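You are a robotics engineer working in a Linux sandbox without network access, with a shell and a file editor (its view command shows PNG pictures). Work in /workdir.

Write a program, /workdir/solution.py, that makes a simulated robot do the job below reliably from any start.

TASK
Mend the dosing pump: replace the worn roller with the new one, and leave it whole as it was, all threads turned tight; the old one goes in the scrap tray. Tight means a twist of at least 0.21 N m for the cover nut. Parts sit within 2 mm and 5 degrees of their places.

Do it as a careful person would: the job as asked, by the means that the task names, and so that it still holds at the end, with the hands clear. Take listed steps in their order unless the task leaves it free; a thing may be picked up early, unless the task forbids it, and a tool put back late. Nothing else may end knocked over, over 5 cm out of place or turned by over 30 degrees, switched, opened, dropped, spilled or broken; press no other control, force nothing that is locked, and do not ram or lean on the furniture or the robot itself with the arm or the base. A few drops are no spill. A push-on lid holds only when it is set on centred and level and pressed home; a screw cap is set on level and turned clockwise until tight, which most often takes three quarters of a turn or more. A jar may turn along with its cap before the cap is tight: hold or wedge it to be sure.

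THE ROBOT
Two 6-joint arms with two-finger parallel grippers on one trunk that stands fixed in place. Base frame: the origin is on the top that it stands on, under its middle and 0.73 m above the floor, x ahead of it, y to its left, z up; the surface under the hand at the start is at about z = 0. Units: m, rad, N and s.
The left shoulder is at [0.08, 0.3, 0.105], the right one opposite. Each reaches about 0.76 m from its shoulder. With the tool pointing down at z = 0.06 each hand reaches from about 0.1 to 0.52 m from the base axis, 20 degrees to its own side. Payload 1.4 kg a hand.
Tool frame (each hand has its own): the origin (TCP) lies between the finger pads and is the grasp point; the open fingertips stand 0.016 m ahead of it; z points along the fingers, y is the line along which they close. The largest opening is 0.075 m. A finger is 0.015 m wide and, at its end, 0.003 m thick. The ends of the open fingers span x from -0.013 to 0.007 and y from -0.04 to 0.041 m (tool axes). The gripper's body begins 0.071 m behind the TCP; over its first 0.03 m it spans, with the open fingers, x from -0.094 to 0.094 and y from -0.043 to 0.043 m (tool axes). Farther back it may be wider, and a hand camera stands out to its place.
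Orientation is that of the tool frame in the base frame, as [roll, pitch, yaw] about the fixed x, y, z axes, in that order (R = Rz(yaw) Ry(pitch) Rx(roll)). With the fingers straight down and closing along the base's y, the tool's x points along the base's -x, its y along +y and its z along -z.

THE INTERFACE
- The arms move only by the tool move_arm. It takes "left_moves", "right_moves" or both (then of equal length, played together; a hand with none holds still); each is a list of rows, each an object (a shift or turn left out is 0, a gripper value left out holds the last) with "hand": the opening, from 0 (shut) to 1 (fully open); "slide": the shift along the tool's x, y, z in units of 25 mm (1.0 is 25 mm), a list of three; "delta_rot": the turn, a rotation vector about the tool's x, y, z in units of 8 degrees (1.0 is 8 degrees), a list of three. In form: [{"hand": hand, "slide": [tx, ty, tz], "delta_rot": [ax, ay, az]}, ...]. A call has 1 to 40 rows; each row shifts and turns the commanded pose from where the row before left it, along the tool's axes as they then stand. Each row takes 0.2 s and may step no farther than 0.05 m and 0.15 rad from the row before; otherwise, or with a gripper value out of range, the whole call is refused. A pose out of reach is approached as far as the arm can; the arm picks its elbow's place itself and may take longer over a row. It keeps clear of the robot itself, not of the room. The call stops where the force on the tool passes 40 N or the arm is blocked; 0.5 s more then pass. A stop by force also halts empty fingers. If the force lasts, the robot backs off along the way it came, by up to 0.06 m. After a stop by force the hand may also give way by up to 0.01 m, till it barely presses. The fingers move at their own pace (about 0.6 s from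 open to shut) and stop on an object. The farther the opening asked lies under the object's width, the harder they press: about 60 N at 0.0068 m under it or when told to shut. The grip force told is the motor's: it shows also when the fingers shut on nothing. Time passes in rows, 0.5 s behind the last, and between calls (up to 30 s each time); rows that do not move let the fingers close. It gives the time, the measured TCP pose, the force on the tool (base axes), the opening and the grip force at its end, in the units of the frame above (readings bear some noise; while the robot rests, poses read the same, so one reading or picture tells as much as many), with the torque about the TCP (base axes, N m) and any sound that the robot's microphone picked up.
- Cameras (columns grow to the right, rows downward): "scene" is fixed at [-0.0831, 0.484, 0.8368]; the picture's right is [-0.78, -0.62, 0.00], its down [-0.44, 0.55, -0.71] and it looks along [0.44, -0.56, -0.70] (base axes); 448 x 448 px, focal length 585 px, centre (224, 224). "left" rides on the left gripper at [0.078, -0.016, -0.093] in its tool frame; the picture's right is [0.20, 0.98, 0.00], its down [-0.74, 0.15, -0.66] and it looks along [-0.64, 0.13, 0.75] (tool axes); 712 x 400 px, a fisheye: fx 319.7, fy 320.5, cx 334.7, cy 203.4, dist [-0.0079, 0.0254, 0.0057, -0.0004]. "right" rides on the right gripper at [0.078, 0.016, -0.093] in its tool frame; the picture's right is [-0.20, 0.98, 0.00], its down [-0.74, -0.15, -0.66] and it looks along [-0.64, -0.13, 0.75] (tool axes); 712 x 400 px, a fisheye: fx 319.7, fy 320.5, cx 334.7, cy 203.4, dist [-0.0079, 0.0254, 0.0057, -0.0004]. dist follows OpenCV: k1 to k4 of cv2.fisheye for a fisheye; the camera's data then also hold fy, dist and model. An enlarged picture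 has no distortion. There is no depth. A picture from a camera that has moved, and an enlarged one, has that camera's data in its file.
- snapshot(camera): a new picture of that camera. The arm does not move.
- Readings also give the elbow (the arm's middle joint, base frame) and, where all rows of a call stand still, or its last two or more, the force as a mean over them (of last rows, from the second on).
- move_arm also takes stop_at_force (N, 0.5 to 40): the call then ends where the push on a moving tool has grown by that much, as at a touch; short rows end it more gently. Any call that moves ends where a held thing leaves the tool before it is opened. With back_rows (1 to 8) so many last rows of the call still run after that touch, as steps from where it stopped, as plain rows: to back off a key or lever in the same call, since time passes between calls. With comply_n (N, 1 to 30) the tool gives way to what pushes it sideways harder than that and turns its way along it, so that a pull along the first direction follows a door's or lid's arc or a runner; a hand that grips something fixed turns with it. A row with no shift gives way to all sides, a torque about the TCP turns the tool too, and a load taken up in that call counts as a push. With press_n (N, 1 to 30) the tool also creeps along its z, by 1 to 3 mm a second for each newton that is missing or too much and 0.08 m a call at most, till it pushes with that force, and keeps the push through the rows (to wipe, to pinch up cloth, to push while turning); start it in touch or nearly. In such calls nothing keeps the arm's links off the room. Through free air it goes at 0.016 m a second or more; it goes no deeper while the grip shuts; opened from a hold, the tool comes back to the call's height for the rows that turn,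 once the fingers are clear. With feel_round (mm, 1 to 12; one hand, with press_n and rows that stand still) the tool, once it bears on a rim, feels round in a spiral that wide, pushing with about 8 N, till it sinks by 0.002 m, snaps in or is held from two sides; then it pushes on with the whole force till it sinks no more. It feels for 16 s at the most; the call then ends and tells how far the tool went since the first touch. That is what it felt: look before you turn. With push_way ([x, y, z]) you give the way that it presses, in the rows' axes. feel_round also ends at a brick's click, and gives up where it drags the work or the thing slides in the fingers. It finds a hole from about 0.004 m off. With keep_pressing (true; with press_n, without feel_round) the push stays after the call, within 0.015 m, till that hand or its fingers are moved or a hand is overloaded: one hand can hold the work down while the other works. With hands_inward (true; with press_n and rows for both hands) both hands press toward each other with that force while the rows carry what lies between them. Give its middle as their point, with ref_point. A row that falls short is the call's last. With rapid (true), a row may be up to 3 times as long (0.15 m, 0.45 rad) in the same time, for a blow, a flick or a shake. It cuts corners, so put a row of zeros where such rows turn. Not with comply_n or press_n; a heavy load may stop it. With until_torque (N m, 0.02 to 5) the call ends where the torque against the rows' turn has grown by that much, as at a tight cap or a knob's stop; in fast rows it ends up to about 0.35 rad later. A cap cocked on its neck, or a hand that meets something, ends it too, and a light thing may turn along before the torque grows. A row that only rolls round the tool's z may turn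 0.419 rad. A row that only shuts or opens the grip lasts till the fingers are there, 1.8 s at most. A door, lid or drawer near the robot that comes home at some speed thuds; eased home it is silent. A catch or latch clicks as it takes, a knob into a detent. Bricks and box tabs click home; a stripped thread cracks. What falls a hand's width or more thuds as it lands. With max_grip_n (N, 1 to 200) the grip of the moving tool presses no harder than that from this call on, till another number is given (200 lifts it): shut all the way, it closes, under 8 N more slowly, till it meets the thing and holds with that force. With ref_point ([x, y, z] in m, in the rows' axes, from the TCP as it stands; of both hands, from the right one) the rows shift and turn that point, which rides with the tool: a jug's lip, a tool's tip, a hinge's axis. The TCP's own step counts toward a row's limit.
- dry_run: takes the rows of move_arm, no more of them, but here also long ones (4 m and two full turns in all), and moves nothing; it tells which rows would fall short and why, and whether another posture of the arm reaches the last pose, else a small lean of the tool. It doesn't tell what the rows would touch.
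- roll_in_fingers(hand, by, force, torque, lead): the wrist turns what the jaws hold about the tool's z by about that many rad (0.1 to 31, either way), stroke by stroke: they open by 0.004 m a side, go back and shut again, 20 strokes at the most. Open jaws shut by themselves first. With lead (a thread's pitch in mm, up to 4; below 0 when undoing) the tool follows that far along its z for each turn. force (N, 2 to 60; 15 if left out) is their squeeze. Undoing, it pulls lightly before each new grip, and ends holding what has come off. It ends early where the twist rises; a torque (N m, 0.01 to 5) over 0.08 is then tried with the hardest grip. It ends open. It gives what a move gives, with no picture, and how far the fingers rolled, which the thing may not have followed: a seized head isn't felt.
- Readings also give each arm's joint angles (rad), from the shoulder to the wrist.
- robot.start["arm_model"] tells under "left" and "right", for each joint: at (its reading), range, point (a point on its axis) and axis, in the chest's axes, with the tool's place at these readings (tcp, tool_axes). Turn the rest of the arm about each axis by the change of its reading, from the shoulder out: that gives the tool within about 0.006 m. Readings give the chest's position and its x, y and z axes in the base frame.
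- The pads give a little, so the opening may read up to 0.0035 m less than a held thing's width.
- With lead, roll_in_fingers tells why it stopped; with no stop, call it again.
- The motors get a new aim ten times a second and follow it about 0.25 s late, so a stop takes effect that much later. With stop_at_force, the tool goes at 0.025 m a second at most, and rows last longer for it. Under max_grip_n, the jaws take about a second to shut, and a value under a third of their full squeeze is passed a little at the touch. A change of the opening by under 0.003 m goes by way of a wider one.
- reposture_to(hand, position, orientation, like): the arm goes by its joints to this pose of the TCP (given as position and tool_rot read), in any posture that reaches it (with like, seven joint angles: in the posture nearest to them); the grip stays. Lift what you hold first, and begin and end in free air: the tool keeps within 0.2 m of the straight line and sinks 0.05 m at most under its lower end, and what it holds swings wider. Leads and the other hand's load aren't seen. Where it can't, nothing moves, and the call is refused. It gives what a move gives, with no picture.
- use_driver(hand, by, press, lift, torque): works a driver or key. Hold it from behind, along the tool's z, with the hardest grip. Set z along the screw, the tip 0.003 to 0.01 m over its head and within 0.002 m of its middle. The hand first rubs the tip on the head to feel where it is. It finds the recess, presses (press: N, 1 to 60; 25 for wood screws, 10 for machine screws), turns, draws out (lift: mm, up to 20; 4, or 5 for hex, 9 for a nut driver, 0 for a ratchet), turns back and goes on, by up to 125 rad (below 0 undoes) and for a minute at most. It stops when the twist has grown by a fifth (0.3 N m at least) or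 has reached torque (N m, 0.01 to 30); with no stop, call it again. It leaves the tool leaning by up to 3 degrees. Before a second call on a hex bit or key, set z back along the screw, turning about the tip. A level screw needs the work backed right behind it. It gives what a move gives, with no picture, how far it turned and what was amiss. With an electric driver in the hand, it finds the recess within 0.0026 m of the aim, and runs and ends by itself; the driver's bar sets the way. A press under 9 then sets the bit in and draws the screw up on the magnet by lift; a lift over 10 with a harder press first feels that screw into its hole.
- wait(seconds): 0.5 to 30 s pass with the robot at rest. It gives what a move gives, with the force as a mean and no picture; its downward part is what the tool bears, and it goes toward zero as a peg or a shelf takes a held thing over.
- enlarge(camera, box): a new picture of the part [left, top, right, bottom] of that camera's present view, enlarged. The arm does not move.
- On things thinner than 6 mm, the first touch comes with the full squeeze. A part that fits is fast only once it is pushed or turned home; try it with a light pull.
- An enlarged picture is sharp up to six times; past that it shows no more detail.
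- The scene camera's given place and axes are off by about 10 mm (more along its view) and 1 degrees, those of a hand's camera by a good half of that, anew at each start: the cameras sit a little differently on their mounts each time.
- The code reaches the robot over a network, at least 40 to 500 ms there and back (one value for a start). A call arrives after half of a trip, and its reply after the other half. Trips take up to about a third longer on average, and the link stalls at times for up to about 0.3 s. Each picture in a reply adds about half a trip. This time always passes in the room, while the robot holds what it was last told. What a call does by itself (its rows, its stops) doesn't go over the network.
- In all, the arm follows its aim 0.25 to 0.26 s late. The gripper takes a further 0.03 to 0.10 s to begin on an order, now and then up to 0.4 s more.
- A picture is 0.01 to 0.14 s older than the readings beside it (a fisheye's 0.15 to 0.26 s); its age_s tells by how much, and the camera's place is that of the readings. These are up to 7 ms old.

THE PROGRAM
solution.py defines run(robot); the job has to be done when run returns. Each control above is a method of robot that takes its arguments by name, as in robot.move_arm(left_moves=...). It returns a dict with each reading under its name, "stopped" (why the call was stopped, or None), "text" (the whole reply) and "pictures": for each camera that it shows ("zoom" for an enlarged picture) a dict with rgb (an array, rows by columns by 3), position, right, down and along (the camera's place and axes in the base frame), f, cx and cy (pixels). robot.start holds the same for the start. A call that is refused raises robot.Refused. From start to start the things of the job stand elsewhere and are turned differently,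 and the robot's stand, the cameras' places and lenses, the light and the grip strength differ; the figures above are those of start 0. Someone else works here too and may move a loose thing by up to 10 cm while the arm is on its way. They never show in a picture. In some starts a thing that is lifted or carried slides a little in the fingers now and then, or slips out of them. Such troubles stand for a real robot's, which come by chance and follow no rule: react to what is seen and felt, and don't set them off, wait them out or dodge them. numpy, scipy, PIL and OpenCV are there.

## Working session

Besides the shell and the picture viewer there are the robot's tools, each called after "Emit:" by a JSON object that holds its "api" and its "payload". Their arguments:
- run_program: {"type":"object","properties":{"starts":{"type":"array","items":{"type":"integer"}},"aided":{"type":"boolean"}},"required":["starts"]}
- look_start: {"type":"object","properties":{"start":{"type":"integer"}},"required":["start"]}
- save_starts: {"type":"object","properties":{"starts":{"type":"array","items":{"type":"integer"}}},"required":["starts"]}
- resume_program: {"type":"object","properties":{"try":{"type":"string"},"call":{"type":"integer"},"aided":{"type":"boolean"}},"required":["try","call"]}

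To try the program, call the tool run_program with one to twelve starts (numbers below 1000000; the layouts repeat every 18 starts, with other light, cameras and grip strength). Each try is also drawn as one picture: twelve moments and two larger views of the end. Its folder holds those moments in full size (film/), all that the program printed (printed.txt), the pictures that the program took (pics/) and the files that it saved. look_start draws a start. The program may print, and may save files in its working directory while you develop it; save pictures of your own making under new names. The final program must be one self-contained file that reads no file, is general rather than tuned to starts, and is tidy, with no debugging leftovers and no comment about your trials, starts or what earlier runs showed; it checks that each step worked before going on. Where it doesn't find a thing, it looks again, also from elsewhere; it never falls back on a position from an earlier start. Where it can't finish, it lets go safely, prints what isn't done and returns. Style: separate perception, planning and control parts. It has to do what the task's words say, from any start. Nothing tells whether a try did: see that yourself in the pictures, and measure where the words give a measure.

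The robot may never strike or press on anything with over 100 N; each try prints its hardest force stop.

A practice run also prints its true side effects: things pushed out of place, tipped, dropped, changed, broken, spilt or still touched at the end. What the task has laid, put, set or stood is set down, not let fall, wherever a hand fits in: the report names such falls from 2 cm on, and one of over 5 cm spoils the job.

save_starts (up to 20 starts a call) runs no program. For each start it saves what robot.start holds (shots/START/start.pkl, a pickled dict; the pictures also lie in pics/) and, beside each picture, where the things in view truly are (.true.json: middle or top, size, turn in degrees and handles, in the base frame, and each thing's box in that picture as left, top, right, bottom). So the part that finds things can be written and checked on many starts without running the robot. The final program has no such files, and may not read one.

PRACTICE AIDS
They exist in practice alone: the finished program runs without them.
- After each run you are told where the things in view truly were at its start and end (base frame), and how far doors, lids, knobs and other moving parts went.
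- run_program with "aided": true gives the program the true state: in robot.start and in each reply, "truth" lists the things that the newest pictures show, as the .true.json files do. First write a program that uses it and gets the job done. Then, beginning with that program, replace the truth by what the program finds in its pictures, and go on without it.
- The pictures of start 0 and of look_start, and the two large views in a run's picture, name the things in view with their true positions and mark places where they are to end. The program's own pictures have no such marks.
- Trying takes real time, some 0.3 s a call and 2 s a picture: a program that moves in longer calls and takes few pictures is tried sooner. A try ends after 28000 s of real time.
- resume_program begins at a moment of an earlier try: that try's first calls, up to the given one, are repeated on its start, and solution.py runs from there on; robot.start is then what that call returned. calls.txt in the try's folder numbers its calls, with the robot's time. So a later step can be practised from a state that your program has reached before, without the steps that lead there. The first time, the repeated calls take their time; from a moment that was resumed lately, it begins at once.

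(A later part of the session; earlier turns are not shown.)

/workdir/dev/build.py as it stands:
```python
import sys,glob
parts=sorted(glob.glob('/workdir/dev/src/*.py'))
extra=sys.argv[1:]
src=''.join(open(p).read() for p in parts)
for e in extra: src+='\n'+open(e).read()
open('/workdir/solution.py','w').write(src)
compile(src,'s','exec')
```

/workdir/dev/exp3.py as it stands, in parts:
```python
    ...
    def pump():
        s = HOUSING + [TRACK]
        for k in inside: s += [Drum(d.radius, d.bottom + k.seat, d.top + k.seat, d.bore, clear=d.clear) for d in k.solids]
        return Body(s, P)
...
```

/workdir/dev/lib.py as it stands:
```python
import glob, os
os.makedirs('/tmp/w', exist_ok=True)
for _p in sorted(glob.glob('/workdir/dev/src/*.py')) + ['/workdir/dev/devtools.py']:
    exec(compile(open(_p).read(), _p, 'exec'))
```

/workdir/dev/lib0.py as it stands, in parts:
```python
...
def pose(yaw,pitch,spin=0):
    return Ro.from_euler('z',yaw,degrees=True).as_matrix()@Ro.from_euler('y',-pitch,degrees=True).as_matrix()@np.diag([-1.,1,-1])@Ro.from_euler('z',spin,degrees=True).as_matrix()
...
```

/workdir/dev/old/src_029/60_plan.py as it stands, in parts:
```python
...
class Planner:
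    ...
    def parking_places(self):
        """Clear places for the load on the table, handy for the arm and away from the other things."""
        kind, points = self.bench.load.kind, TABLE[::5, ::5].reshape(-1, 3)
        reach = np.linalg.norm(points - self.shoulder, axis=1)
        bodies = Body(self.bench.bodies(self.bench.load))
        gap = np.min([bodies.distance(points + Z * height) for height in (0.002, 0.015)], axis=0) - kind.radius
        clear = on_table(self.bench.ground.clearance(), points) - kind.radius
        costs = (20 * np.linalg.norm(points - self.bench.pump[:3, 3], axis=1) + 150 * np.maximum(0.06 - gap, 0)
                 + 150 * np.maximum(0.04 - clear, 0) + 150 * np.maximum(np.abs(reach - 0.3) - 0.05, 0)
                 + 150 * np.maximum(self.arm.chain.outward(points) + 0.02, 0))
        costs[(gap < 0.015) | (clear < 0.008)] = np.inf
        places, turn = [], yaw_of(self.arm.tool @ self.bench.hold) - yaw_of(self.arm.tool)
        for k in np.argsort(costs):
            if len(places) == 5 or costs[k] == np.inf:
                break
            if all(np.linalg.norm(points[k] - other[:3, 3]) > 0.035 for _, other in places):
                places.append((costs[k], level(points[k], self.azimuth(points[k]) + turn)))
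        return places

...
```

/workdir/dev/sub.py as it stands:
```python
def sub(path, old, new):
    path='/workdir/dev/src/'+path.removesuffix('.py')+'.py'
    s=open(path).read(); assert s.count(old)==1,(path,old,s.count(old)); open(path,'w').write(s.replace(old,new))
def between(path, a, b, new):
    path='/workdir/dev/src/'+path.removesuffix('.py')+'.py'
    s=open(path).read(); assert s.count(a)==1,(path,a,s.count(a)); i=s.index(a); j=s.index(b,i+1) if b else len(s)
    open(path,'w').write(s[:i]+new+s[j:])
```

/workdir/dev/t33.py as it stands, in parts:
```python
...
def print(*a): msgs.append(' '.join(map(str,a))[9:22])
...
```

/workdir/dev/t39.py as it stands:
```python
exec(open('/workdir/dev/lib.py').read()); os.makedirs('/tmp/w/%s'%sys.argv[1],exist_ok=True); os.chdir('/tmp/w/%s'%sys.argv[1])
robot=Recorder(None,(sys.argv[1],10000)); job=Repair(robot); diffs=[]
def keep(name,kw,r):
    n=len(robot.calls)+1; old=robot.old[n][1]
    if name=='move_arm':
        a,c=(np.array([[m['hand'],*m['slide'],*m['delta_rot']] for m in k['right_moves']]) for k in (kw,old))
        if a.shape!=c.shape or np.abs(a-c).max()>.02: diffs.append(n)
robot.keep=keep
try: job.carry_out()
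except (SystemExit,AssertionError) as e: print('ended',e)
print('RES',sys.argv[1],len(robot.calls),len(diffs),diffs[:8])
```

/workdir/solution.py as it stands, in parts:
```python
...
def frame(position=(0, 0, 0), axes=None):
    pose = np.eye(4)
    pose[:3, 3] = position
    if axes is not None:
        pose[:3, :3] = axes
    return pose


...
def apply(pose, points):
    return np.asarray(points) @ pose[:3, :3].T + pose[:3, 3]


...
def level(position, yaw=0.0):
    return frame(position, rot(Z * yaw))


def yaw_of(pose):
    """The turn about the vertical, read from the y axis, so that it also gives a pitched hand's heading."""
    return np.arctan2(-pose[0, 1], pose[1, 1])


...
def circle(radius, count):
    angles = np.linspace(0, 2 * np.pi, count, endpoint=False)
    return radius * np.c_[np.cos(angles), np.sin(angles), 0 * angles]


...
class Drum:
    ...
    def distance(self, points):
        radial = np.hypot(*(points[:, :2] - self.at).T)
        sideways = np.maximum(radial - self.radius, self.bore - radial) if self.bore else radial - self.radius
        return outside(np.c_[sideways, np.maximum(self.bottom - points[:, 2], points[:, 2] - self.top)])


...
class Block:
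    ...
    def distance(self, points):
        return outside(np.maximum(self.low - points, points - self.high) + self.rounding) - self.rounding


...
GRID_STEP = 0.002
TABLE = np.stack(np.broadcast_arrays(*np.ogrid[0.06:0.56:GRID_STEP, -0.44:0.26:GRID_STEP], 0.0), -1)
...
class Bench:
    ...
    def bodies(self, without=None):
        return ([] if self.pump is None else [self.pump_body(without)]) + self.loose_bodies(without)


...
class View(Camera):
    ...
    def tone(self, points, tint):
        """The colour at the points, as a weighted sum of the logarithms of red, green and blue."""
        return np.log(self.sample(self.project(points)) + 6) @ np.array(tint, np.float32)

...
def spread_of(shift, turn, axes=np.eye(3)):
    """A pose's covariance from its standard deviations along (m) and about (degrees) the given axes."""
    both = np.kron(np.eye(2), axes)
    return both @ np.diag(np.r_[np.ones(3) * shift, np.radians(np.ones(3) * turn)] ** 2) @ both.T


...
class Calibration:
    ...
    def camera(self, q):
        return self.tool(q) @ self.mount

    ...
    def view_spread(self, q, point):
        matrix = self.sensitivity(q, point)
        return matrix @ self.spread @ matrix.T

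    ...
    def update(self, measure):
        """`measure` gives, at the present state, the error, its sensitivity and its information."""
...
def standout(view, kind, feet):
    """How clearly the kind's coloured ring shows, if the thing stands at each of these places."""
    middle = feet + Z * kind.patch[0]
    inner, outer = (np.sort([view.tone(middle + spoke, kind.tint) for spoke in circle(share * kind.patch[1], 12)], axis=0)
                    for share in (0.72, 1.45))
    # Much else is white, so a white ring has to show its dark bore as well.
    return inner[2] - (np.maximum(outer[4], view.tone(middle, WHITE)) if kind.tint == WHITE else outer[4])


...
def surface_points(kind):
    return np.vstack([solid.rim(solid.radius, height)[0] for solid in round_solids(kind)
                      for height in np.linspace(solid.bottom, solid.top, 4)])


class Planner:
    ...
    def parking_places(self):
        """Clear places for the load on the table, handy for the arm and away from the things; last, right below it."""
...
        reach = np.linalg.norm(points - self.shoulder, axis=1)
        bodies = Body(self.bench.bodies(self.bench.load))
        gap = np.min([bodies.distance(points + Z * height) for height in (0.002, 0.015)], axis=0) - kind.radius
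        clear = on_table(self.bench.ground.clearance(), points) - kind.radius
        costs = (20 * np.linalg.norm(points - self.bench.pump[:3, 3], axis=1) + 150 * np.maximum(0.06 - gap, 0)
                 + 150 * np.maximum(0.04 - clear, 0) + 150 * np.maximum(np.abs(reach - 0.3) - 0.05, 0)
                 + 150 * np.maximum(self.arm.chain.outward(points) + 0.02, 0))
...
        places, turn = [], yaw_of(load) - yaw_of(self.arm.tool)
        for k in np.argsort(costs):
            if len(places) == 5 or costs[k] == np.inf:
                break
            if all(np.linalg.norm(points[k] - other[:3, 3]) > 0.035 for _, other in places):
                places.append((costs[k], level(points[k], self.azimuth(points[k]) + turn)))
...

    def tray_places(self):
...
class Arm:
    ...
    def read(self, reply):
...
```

```bash
cd /workdir/dev; cat > /tmp/e.py <<'EOF'
from sub import *
sub('60_plan','''        kind, points = self.bench.load.kind, TABLE[::5, ::5].reshape(-1, 3)
''','''        kind, load = self.bench.load.kind, self.arm.tool @ self.bench.hold
        points = np.vstack([TABLE[::5, ::5].reshape(-1, 3), load[:3, 3] * [1, 1, 0]])
''')
sub('60_plan','''        load = self.arm.tool @ self.bench.hold
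        places, turn''','''        places, turn''')
sub('60_plan','''        below = level(load[:3, 3] * [1, 1, 0], yaw_of(load))
        return places + [(100, below)] * bool(bodies.distance(apply(below, surface_points(kind))).min() > 0.003)
''','''        return places + [(100, level(points[-1], yaw_of(load)))] * bool(gap[-1] > 0.003)
''')
sub('60_plan','''        costs[(gap < 0.015) | (clear < 0.008)] = np.inf
''','''        costs[(gap < 0.015) | (clear < 0.008)] = costs[-1] = np.inf
''')
EOF
PYTHONPATH=. python3 /tmp/e.py; python3 build.py; sed -n '/def parking_places/,/def pump_views/p' ../solution.py; python3 -m pyflakes ../solution.py 2>&1 | head; awk 'length>125' ../solution.py | wc -l; wc -l ../solution.py; grep -n "open(\|pickle\|truth\|import" ../solution.py
```

```text
    def parking_places(self):
        """Clear places for the load on the table, handy for the arm and away from the things; last, right below it."""
        kind, load = self.bench.load.kind, self.arm.tool @ self.bench.hold
        points = np.vstack([TABLE[::5, ::5].reshape(-1, 3), load[:3, 3] * [1, 1, 0]])
        reach = np.linalg.norm(points - self.shoulder, axis=1)
        bodies = Body(self.bench.bodies(self.bench.load))
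        gap = np.min([bodies.distance(points + Z * height) for height in (0.002, 0.015)], axis=0) - kind.radius
        clear = on_table(self.bench.ground.clearance(), points) - kind.radius
        costs = (20 * np.linalg.norm(points - self.bench.pump[:3, 3], axis=1) + 150 * np.maximum(0.06 - gap, 0)
                 + 150 * np.maximum(0.04 - clear, 0) + 150 * np.maximum(np.abs(reach - 0.3) - 0.05, 0)
                 + 150 * np.maximum(self.arm.chain.outward(points) + 0.02, 0))
        costs[(gap < 0.015) | (clear < 0.008)] = costs[-1] = np.inf
        places, turn = [], yaw_of(load) - yaw_of(self.arm.tool)
        for k in np.argsort(costs):
            if len(places) == 5 or costs[k] == np.inf:
                break
            if all(np.linalg.norm(points[k] - other[:3, 3]) > 0.035 for _, other in places):
                places.append((costs[k], level(points[k], self.azimuth(points[k]) + turn)))
        return places + [(100, level(points[-1], yaw_of(load)))] * bool(gap[-1] > 0.003)

    def tray_places(self):
        """Places on the tray's floor, the middle first. A roller that is set down leaning rights itself."""
        places = [(0.8 * (abs(x) + abs(y)), self.bench.tray.pose @ frame((0.015 * x, 0.025 * y, TRAY_FLOOR)))
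                  for x in (-1, 0, 1) for y in (-1, 0, 1)]
        return places + [(cost + 5, self.leaning(raised(place, 0.002), 15)) for cost, place in places]

    def pump_views(self):
python3.13: No module named pyflakes
3
1883 ../solution.py
1:from dataclasses import dataclass, replace
2:from itertools import product
4:import cv2
5:import numpy as np
6:from scipy import ndimage
7:from scipy.spatial import ConvexHull
8:from scipy.spatial.transform import Rotation
```

```bash
cd /workdir/dev; cat src/30_shapes.py src/40_vision.py
```

```text
class Drum:
    """An upright cylinder or tube, with its edges bevelled. A clear one shows its outline but hides nothing."""

    def __init__(self, radius, bottom, top, bore=0.0, bevel=0.0, at=(0.0, 0.0), clear=False, drawn=True):
        self.radius, self.bottom, self.top, self.bore, self.bevel = radius, bottom, top, bore, bevel
        self.at, self.clear, self.drawn = np.array(at, float), clear, drawn

    def rim(self, radius, height):
        outward = circle(1.0, int(np.clip(radius * 2400, 14, 64)))
        return outward * radius + np.r_[self.at, height], np.cross(Z, outward)

    def edges(self, eye):
        if not self.drawn:
            return []
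        found = []
        for inward, down in sorted({(self.bevel, 0.0), (0.0, self.bevel)}):
            found += [self.rim(self.radius - inward, height) for height in (self.top - down, self.bottom + down)]
            if self.bore:
                found.append(self.rim(self.bore + inward, self.top - down))
        away = eye[:2] - self.at
        if np.hypot(*away) > 1.2 * self.radius:
            for side in (1, -1):
                angle = np.arctan2(away[1], away[0]) + side * np.arccos(self.radius / np.hypot(*away))
                foot = self.at + self.radius * np.array([np.cos(angle), np.sin(angle)])
                found.append(segment(np.r_[foot, self.bottom], np.r_[foot, self.top], 0.002))
        return found

    def hides(self, points, eye, slack=0.0003):
        if self.clear:
            return np.zeros(len(points), bool)
        ray, flat = eye - points, points[:, :2] - self.at
        square, half = (ray[:, :2] ** 2).sum(1) + 1e-12, (flat * ray[:, :2]).sum(1)

        def chord(radius):
            root = np.sqrt(np.maximum(half ** 2 - square * ((flat ** 2).sum(1) - radius ** 2), 0))
            return (-half - root) / square, (-half + root) / square

        rise = np.where(np.abs(ray[:, 2]) < 1e-9, 1e-9, ray[:, 2])
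        levels = (np.array([[self.bottom + slack], [self.top - slack]]) - points[:, 2]) / rise
        enter, leave = chord(self.radius - slack)
        enter = np.maximum(np.maximum(enter, levels.min(0)), 0)
        leave = np.minimum(np.minimum(leave, levels.max(0)), 1)
        hit = leave > enter
        if self.bore:
            first, last = chord(self.bore + slack)
            hit &= (first > enter) | (last < leave)
        return hit

    def distance(self, points):
        radial = np.hypot(*(points[:, :2] - self.at).T)
        sideways = np.maximum(radial - self.radius, self.bore - radial) if self.bore else radial - self.radius
        return outside(np.c_[sideways, np.maximum(self.bottom - points[:, 2], points[:, 2] - self.top)])


class Ring(Drum):
    """A level circle that shows on a face."""

    def __init__(self, radius, height, at=(0.0, 0.0)):
        super().__init__(radius, height, height, at=at, clear=True)

    def edges(self, eye):
        return [self.rim(self.radius, self.top)]


class Block:
    """A box along the axes, with rounded edges. Of a sharp one only the top's edges are drawn."""

    def __init__(self, low, high, rounding=0.0, drawn=True):
        self.low, self.high, self.rounding, self.drawn = np.array(low, float), np.array(high, float), rounding, drawn
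        self.top, self.radius = self.high[2], np.hypot(*self.high[:2])

    def edges(self, eye):
        if not self.drawn:
            return []
        ends, found = np.array([self.low + self.rounding, self.high - self.rounding]), []
        for along in range(3):
            across = [(along + 1) % 3, (along + 2) % 3]
            for corner in ((0, 0), (0, 1), (1, 0), (1, 1)):
                line, signs = ends.copy(), 2 * np.array(corner) - 1
                line[:, across] = ends[corner, across]
                if self.rounding:
                    away = (eye[across] - line[0, across]) * signs
                    spread = np.arccos(min(1.0, self.rounding / np.hypot(*away)))
                    angle = min(wrap(np.arctan2(away[1], away[0]) + np.array([spread, -spread]) - np.pi / 4), key=abs)
                    if abs(angle) > np.pi / 4:
                        continue
                    line[:, across] += self.rounding * signs * [np.cos(angle + np.pi / 4), np.sin(angle + np.pi / 4)]
                elif line[:, 2].min() < self.high[2]:
                    continue
                found.append(segment(*line, 0.005))
        return found

    def hides(self, points, eye):
        slack = 0.0003 + 0.3 * self.rounding
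        ray = np.where(np.abs(eye - points) < 1e-9, 1e-9, eye - points)
        one, other = (self.low + slack - points) / ray, (self.high - slack - points) / ray
        return np.minimum(np.maximum(one, other).min(1), 1) > np.maximum(np.minimum(one, other).max(1), 0)

    def distance(self, points):
        return outside(np.maximum(self.low - points, points - self.high) + self.rounding) - self.rounding


class Hull:
    """A convex body that hides what is behind it, with a margin, and some lines that show on it."""

    def __init__(self, corners, lines=(), margin=0.0012):
        self.planes, self.lines, self.margin = ConvexHull(corners).equations, lines, margin

    def edges(self, eye):
        return [segment(a, b, 0.001) for a, b in self.lines]

    def hides(self, points, eye):
        height = points @ self.planes[:, :3].T + self.planes[:, 3] - self.margin
        rate = (eye - points) @ self.planes[:, :3].T
        cut = -height / np.where(np.abs(rate) < 1e-12, 1e-12, rate)
        enter, leave = np.where(rate < 0, cut, 0).max(1), np.where(rate >= 0, cut, 1).min(1)
        return np.minimum(leave, 1) > np.maximum(enter, 0)


def segment(a, b, spacing):
    """Sample points and tangents along a straight edge."""
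    a, b = np.asarray(a, float), np.asarray(b, float)
    count = max(2, int(np.linalg.norm(b - a) / spacing))
    return np.linspace(a, b, count + 2)[1:-1], np.tile(unit(b - a), (count, 1))


def outside(excess):
    """Signed distance from a box-like region, given the excess over its bounds along each axis."""
    return np.linalg.norm(np.maximum(excess, 0), axis=1) + np.minimum(excess.max(1), 0)


class Body:
    """Solids, or further bodies, that share a pose."""

    def __init__(self, solids, pose=None):
        self.solids, self.pose = list(solids), np.eye(4) if pose is None else pose

    def moved(self, pose):
        return Body(self.solids, pose)

    def edges(self, eye):
        eye = apply(inv(self.pose), eye)
        return [(apply(self.pose, points), tangents @ self.pose[:3, :3].T)
                for solid in self.solids for points, tangents in solid.edges(eye)]

    def hides(self, points, eye):
        points, eye = apply(inv(self.pose), points), apply(inv(self.pose), eye)
        return np.any([solid.hides(points, eye) for solid in self.solids], axis=0)

    def distance(self, points):
        local = apply(inv(self.pose), points)
        return np.min([solid.distance(local) for solid in self.solids], axis=0)


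# ======================================================================================
# Perception
# ======================================================================================


class Camera:
    """A pinhole camera at some pose, and the bodies that ride with it, in its frame."""

    def __init__(self, pose, focal, centre, size, riders):
        self.pose, self.focal, self.centre, self.size, self.riders = pose, focal, centre, size, riders

    @property
    def eye(self):
        return self.pose[:3, 3]

    def depth(self, points):
        return (np.asarray(points) - self.eye) @ self.pose[:3, 2]

    def project(self, points):
        local = apply(inv(self.pose), points)
        return self.centre + self.focal * local[..., :2] / np.maximum(local[..., 2:], 1e-3)

    def shows(self, points, bodies=()):
        pixels = self.project(points)
        seen = (self.depth(points) > 0.02) & (pixels > 3).all(1) & (pixels < self.size - 4).all(1)
        for body in [*(Body([rider], self.pose) for rider in self.riders), *bodies]:
            seen[seen] &= ~body.hides(points[seen], self.eye)
        return seen


class View(Camera):
    """An undistorted picture, taken by the hand's camera at these joint angles."""

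    BINS = 8

    def __init__(self, picture, pose, joints, riders):
        self.rgb = np.asarray(picture["rgb"])[..., :3]
        super().__init__(pose, float(picture["f"]), np.array([picture["cx"], picture["cy"]]) - 0.5,
                         np.array(self.rgb.shape[1::-1]), riders)
        self.joints, self._gaps = joints, None
        self.smooth = cv2.GaussianBlur(self.rgb.astype(np.float32), (0, 0), 1.0)

    def sample(self, pixels):
        pixels = np.asarray(pixels, np.float32)
        grid = pixels.reshape(len(pixels), -1, 2)
        colours = cv2.remap(self.smooth, grid[..., 0], grid[..., 1], cv2.INTER_LINEAR, borderMode=cv2.BORDER_REPLICATE)
        return colours.reshape(pixels.shape[:-1] + (3,))

    def tone(self, points, tint):
        """The colour at the points, as a weighted sum of the logarithms of red, green and blue."""
        return np.log(self.sample(self.project(points)) + 6) @ np.array(tint, np.float32)

    def flow(self, points, pivot):
        """How the points' pixels move as their body is nudged about `pivot` (points by 2 by 6)."""
        local = apply(inv(self.pose), points)
        by_shift = (self.pose[:3, :2].T - (local[:, :2] / local[:, 2:])[:, :, None] * self.pose[:3, 2])
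        by_shift = by_shift * self.focal / local[:, 2, None, None]
        return np.concatenate([by_shift, np.cross((points - pivot)[:, None], by_shift)], axis=2)

    def edge_gaps(self):
        """For each direction, every pixel's distance to the nearest edge with that normal."""
        if self._gaps is None:
            dx, dy = (cv2.Sobel(self.smooth, cv2.CV_32F, *order, scale=4) for order in ((1, 0), (0, 1)))
            strongest = (dx ** 2 + dy ** 2).argmax(2)[..., None]
            dx, dy = (np.take_along_axis(d, strongest, 2)[..., 0] for d in (dx, dy))
            edges = cv2.Canny(dx.astype(np.int16), dy.astype(np.int16), 60, 110, L2gradient=True) > 0
            normal = np.arctan2(dy, dx)
            self._gaps = np.array([
                cv2.distanceTransform(
                    (~(edges & (np.abs(wrap(normal - k * np.pi / self.BINS, np.pi)) < 0.33))).astype(np.uint8),
                    cv2.DIST_L2, 3)
                for k in range(self.BINS)])
        return self._gaps

    def edge_offsets(self, pixels, normals, reach):
        """Along each normal, the offset of the likeliest edge within reach, and its contrast."""
        steps = np.arange(-reach - 1, reach + 1.01, 0.5)
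        line, along = pixels[:, None] + normals[:, None] * steps[:, None], normals[:, None, ::-1] * [1, -1]
        profile = sum(self.sample(line + k * along) for k in (-2, 0, 2)) / 3
        slope = np.linalg.norm(profile[:, 2:] - profile[:, :-2], axis=2)
        before, here, after = slope[:, :-2], slope[:, 1:-1], slope[:, 2:]
        merit = np.sqrt(np.minimum(here, 30)) * np.exp(-(steps[2:-2] / reach) ** 2) * ((here > before) & (here >= after))
        best = np.arange(len(pixels)), merit.argmax(1)
        fraction = (before - after)[best] / np.minimum((before - 2 * here + after)[best], -1e-6)
        return steps[2:-2][best[1]] + 0.25 * np.clip(fraction, -1, 1), here[best] * (merit[best] > 0)


class Fit:
    """A body's pose as a picture shows it; `information` is what the picture alone tells about it."""

    def __init__(self, pose, information, score, count):
        self.pose, self.information, self.score, self.count = pose, information, score, count


def outline(view, body, others, solid=True):
    """The body's edge points that the view shows, with their pixels and image normals."""
    points, tangents = (np.vstack(column) for column in zip(*body.edges(view.eye)))
    seen = view.shows(points, [*others, body] if solid else others)
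    points, tangents = points[seen], tangents[seen]
    pixels = view.project(points)
    return points, pixels, unit(view.project(points + 1e-4 * tangents) - pixels)[:, ::-1] * [1, -1]


def coarse_steps(view, points, pixels, normals, flow, spread, count):
    """Searches the whole spread of a pose for the nudges that lay the outline on edges."""
    rng = np.random.default_rng(0)
    pick = rng.permutation(len(points))[:160]
    pixels, flow, gaps = pixels[pick], flow[pick], view.edge_gaps()
    bins = np.round(np.arctan2(normals[pick, 1], normals[pick, 0]) / np.pi * view.BINS).astype(int) % view.BINS
    root = np.linalg.cholesky(spread + 1e-14 * np.eye(6))
    motion = (flow @ root).reshape(-1, 6)
    strengths, ways = np.linalg.eigh(motion.T @ motion / len(pixels))
    strengths = np.sqrt(np.maximum(strengths, 1e-9))
    blur, draws = max(2.0, strengths.max() / 4), rng.normal(size=(2500, 6)) * 1.2
    draws[0] = 0
    while True:
        at = np.round(pixels + (draws @ motion.T).reshape(len(draws), -1, 2)).astype(int)
        at = np.clip(at, 0, view.size - 1)
        gap = gaps[bins, at[..., 1], at[..., 0]]
        merit = (1 / (1 + (gap / blur) ** 2) + 1 / (1 + (gap / 2) ** 2)).mean(1) - 0.004 * (draws ** 2).sum(1)
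        draws = draws[np.argsort(-merit)[:60]]
        if blur < 1.2:
            break
        blur *= 0.7
        jitter = (rng.normal(size=(1500, 6)) * np.minimum(0.6, blur * 1.2 / strengths)) @ ways.T
        draws = np.vstack([draws, np.repeat(draws, 25, 0) + jitter])
    chosen = []
    for draw in draws:
        if all(np.linalg.norm(motion @ (draw - other)) > 2.5 * np.sqrt(len(pixels)) for other in chosen):
            chosen.append(draw)
    return [root @ draw for draw in chosen[:count]]


def refine(view, body, prior, spread, others, solid):
    """Pulls the outline onto the nearest edges, against the prior."""
    stiffness = np.linalg.inv(spread + 1e-14 * np.eye(6))
    for reach in (6, 5, 4, 3, 3, 2.5):
        points, pixels, normals = outline(view, body, others, solid)
        if len(points) < 12:
            return None
        offsets, contrast = view.edge_offsets(pixels, normals, reach)
        rows = np.einsum("ni,nij->nj", normals, view.flow(points, body.pose[:3, 3]))
        blur = 0.5 + 0.00008 * view.focal / view.depth(points)
        trust = np.minimum(contrast / 8, 1) ** 2 / blur ** 2 / max(1.0, len(points) / 40)
        step, drift = np.zeros(6), difference(body.pose, prior)
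        for _ in range(4):
            weights = trust / (1 + ((offsets - rows @ step) / (blur * reach / 2.5)) ** 2)
            information = rows.T @ (rows * weights[:, None])
            step = np.linalg.solve(information + stiffness, rows.T @ (weights * offsets) - stiffness @ drift)
        body = body.moved(nudged(body.pose, step))
    matched = (np.abs(offsets - rows @ step) < 1.5 * blur) & (contrast > 2.5)
    return Fit(body.pose, information, matched.mean(), int(matched.sum()))


def align(view, body, spread, others=(), solid=True):
    """Fits a body to the picture, starting from its pose, whose error has the covariance `spread`."""
    points, pixels, normals = outline(view, body, others, solid)
    if len(points) < 12:
        return None
    steps = [np.zeros(6), *coarse_steps(view, points, pixels, normals, view.flow(points, body.pose[:3, 3]), spread, 3)]
    fits = [refine(view, body.moved(nudged(body.pose, step)), body.pose, spread, others, solid) for step in steps]

    def merit(fit):
        drift = difference(fit.pose, body.pose)
        return fit.score - 0.003 * drift @ np.linalg.solve(spread + 1e-14 * np.eye(6), drift)

    return max(filter(None, fits), key=merit, default=None)


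def spread_of(shift, turn, axes=np.eye(3)):
    """A pose's covariance from its standard deviations along (m) and about (degrees) the given axes."""
    both = np.kron(np.eye(2), axes)
    return both @ np.diag(np.r_[np.ones(3) * shift, np.radians(np.ones(3) * turn)] ** 2) @ both.T


def carry_over(origin, point):
    """Turns a nudge about `origin` into the same motion as a nudge about `point`."""
    matrix = np.eye(6)
    matrix[:3, 3:] = np.cross(np.eye(3), point - origin).T
    return matrix
```

```bash
cd /workdir/dev; awk 'length>120 {print FILENAME": "FNR": "length": "$0}' src/*.py | cut -c1-200; python3 - <<'EOF'
import ast,collections
t=ast.parse(open('/workdir/solution.py').read())
used=collections.Counter(); defs=[]
for n in ast.walk(t):
    if isinstance(n,ast.Name): (defs.append(n.id) if isinstance(n.ctx,ast.Store) else used.update([n.id]))
    elif isinstance(n,ast.Attribute): (defs.append(n.attr) if isinstance(n.ctx,ast.Store) else used.update([n.attr]))
    elif isinstance(n,(ast.FunctionDef,ast.ClassDef)): defs.append(n.name)
    elif isinstance(n,ast.alias): defs.append(n.asname or n.name)
print(sorted({d for d in defs if not used[d]}))
for f in ast.walk(t):
    if isinstance(f,ast.FunctionDef):
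        L={n.id for n in ast.walk(f) if isinstance(n,ast.Name) and isinstance(n.ctx,ast.Load)}
        S={n.id for n in ast.walk(f) if isinstance(n,ast.Name) and isinstance(n.ctx,ast.Store)}|{a.arg for a in f.args.args}
        if S-L-{'_','self'}: print(f.name,S-L-{'_','self'})
EOF
```

```text
src/35_models.py: 197: 124:         return [thing.body for thing in self.things if thing.pose is not None and not thing.seated and thing is not without]
src/40_vision.py: 84: 121:         merit = np.sqrt(np.minimum(here, 30)) * np.exp(-(steps[2:-2] / reach) ** 2) * ((here > before) & (here >= after))
src/50_detect.py: 20: 122:     inner, outer = (np.sort([view.tone(middle + spoke, kind.tint) for spoke in circle(share * kind.patch[1], 12)], axis=0)
src/50_detect.py: 30: 125:     peaks = (response == ndimage.maximum_filter(response, round(2 * kind.patch[1] / GRID_STEP))) & (response > kind.contrast)
src/50_detect.py: 100: 131:             spreads = [shift @ (spread_of(0.004, (tilt, tilt, 0)) + np.outer(depth, depth)) @ shift.T for tilt in (2.5, 3.3, 4, 5)]
src/50_detect.py: 161: 125:         spread = self.calibration.view_spread(view.joints, pose[:3, 3]) + spread_of((shift, shift, lift), (tilt, tilt, turn))
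src/60_plan.py: 159: 125:         """Whether the hand, gripping at this pose, can draw the thing off its post, or off the table with reach to spare."""
src/60_plan.py: 230: 128:         for turn, pitch, back, height in ((0, 20, 0.1, 0.18), (-55, 20, 0.08, 0.17), (35, 18, 0.08, 0.17), (0, 15, 0.04, 0.16)):
src/70_arm.py: 27: 122:         self.reading = frame(reply[side + "_position"], Rotation.from_euler("xyz", reply[side + "_tool_rot"]).as_matrix())
src/80_skills.py: 80: 128:             if thing.pose is None and thing is not self.bench.load and (thing.seat is not None or thing is not self.bench.worn):
['_', 'run']
edges {'eye'}
edges {'eye'}
```

```bash
cd /workdir/dev; cat > /tmp/e.py <<'EOF'
from sub import *
sub('35_models','''        return [thing.body for thing in self.things if thing.pose is not None and not thing.seated and thing is not without]''',
'''        return [thing.body for thing in self.things
                if thing.pose is not None and not thing.seated and thing is not without]''')
sub('40_vision','''        merit = np.sqrt(np.minimum(here, 30)) * np.exp(-(steps[2:-2] / reach) ** 2) * ((here > before) & (here >= after))''',
'''        peak = (here > before) & (here >= after)
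        merit = np.sqrt(np.minimum(here, 30)) * np.exp(-(steps[2:-2] / reach) ** 2) * peak''')
sub('50_detect','''    middle = feet + Z * kind.patch[0]
    inner, outer = (np.sort([view.tone(middle + spoke, kind.tint) for spoke in circle(share * kind.patch[1], 12)], axis=0)
''','''    middle, radius = feet + Z * kind.patch[0], kind.patch[1]
    inner, outer = (np.sort([view.tone(middle + spoke, kind.tint) for spoke in circle(share * radius, 12)], axis=0)
''')
sub('50_detect','''    peaks = (response == ndimage.maximum_filter(response, round(2 * kind.patch[1] / GRID_STEP))) & (response > kind.contrast)
''','''    highest = ndimage.maximum_filter(response, round(2 * kind.patch[1] / GRID_STEP))
    peaks = (response == highest) & (response > kind.contrast)
''')
sub('50_detect','''@ shift.T for tilt in (2.5, 3.3, 4, 5)]''','''@ shift.T
                       for tilt in (2.5, 3.3, 4, 5)]''')
sub('50_detect','''        spread = self.calibration.view_spread(view.joints, pose[:3, 3]) + spread_of((shift, shift, lift), (tilt, tilt, turn))
''','''        spread = self.calibration.view_spread(view.joints, pose[:3, 3])
        spread = spread + spread_of((shift, shift, lift), (tilt, tilt, turn))
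''')
sub('60_plan','''"""Whether the hand, gripping at this pose, can draw the thing off its post, or off the table with reach to spare."""''',
'''"""Whether a grip at this pose can draw the thing off its post, or off the table with reach to spare."""''')
sub('60_plan','''        for turn, pitch, back, height in ((0, 20, 0.1, 0.18), (-55, 20, 0.08, 0.17), (35, 18, 0.08, 0.17), (0, 15, 0.04, 0.16)):
''','''        stances = (0, 20, 0.1, 0.18), (-55, 20, 0.08, 0.17), (35, 18, 0.08, 0.17), (0, 15, 0.04, 0.16)
        for turn, pitch, back, height in stances:
''')
sub('70_arm','''        self.reading = frame(reply[side + "_position"], Rotation.from_euler("xyz", reply[side + "_tool_rot"]).as_matrix())
''','''        axes = Rotation.from_euler("xyz", reply[side + "_tool_rot"]).as_matrix()
        self.reading = frame(reply[side + "_position"], axes)
''')
sub('80_skills','''            if thing.pose is None and thing is not self.bench.load and (thing.seat is not None or thing is not self.bench.worn):
''','''            enclosed = thing is self.bench.worn and thing.seat is None
            if thing.pose is None and thing is not self.bench.load and not enclosed:
''')
EOF
PYTHONPATH=. python3 /tmp/e.py; python3 build.py; awk 'length>120' ../solution.py | wc -l; head -c 300 ../solution.py; (printf '025_start52\n025_start58\n' | OMP_NUM_THREADS=1 OPENBLAS_NUM_THREADS=1 xargs -P 2 -I{} sh -c 'python3 t39.py {} 2>&1 | grep -a "RES\|ended\|Error"; python3 t33.py {} 6 cover,disc 2>&1 | tail -4 | cut -c1-200')
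```

```text
0
from dataclasses import dataclass, replace
from itertools import product

import cv2
import numpy as np
from scipy import ndimage
from scipy.spatial import ConvexHull
from scipy.spatial.transform import Rotation

# =====================================================================================The pump is mended.
RES 025_start52 506 0 []
The pump is mended.
RES 025_start58 449 0 []
RES 025_start52 cover [ 0.331 -0.245] fail 0 retry 1 of 6 leaf 83.2 cpu 2.7
RES 025_start52 disc [ 0.211 -0.074] fail 0 retry 3 of 6 leaf 16.2 cpu 1.0
RES 025_start58 cover [ 0.145 -0.032] fail 0 retry 5 of 6 leaf 92.3 cpu 4.8
RES 025_start58 disc [ 0.382 -0.237] fail 0 retry 0 of 6 leaf 19.2 cpu 1.0
```

```bash
cd /workdir/dev; python3 - <<'EOF'
p='src/10_geom.py'; s=open(p).read()
s='''"""Replaces the worn roller of the dosing pump, with the right arm and its camera.

Perception fits models of the parts to the pictures and calibrates the arm on the pump. Planning chooses grips,
places and routes. Control moves the arm, and checks each step by sight, grip width and twist.
"""

'''+s
open(p,'w').write(s)
EOF
python3 build.py; cp ../solution.py old/final_a.py; head -12 ../solution.py
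```

```text
"""Replaces the worn roller of the dosing pump, with the right arm and its camera.

Perception fits models of the parts to the pictures and calibrates the arm on the pump. Planning chooses grips,
places and routes. Control moves the arm, and checks each step by sight, grip width and twist.
"""

from dataclasses import dataclass, replace
from itertools import product

import cv2
import numpy as np
from scipy import ndimage
```

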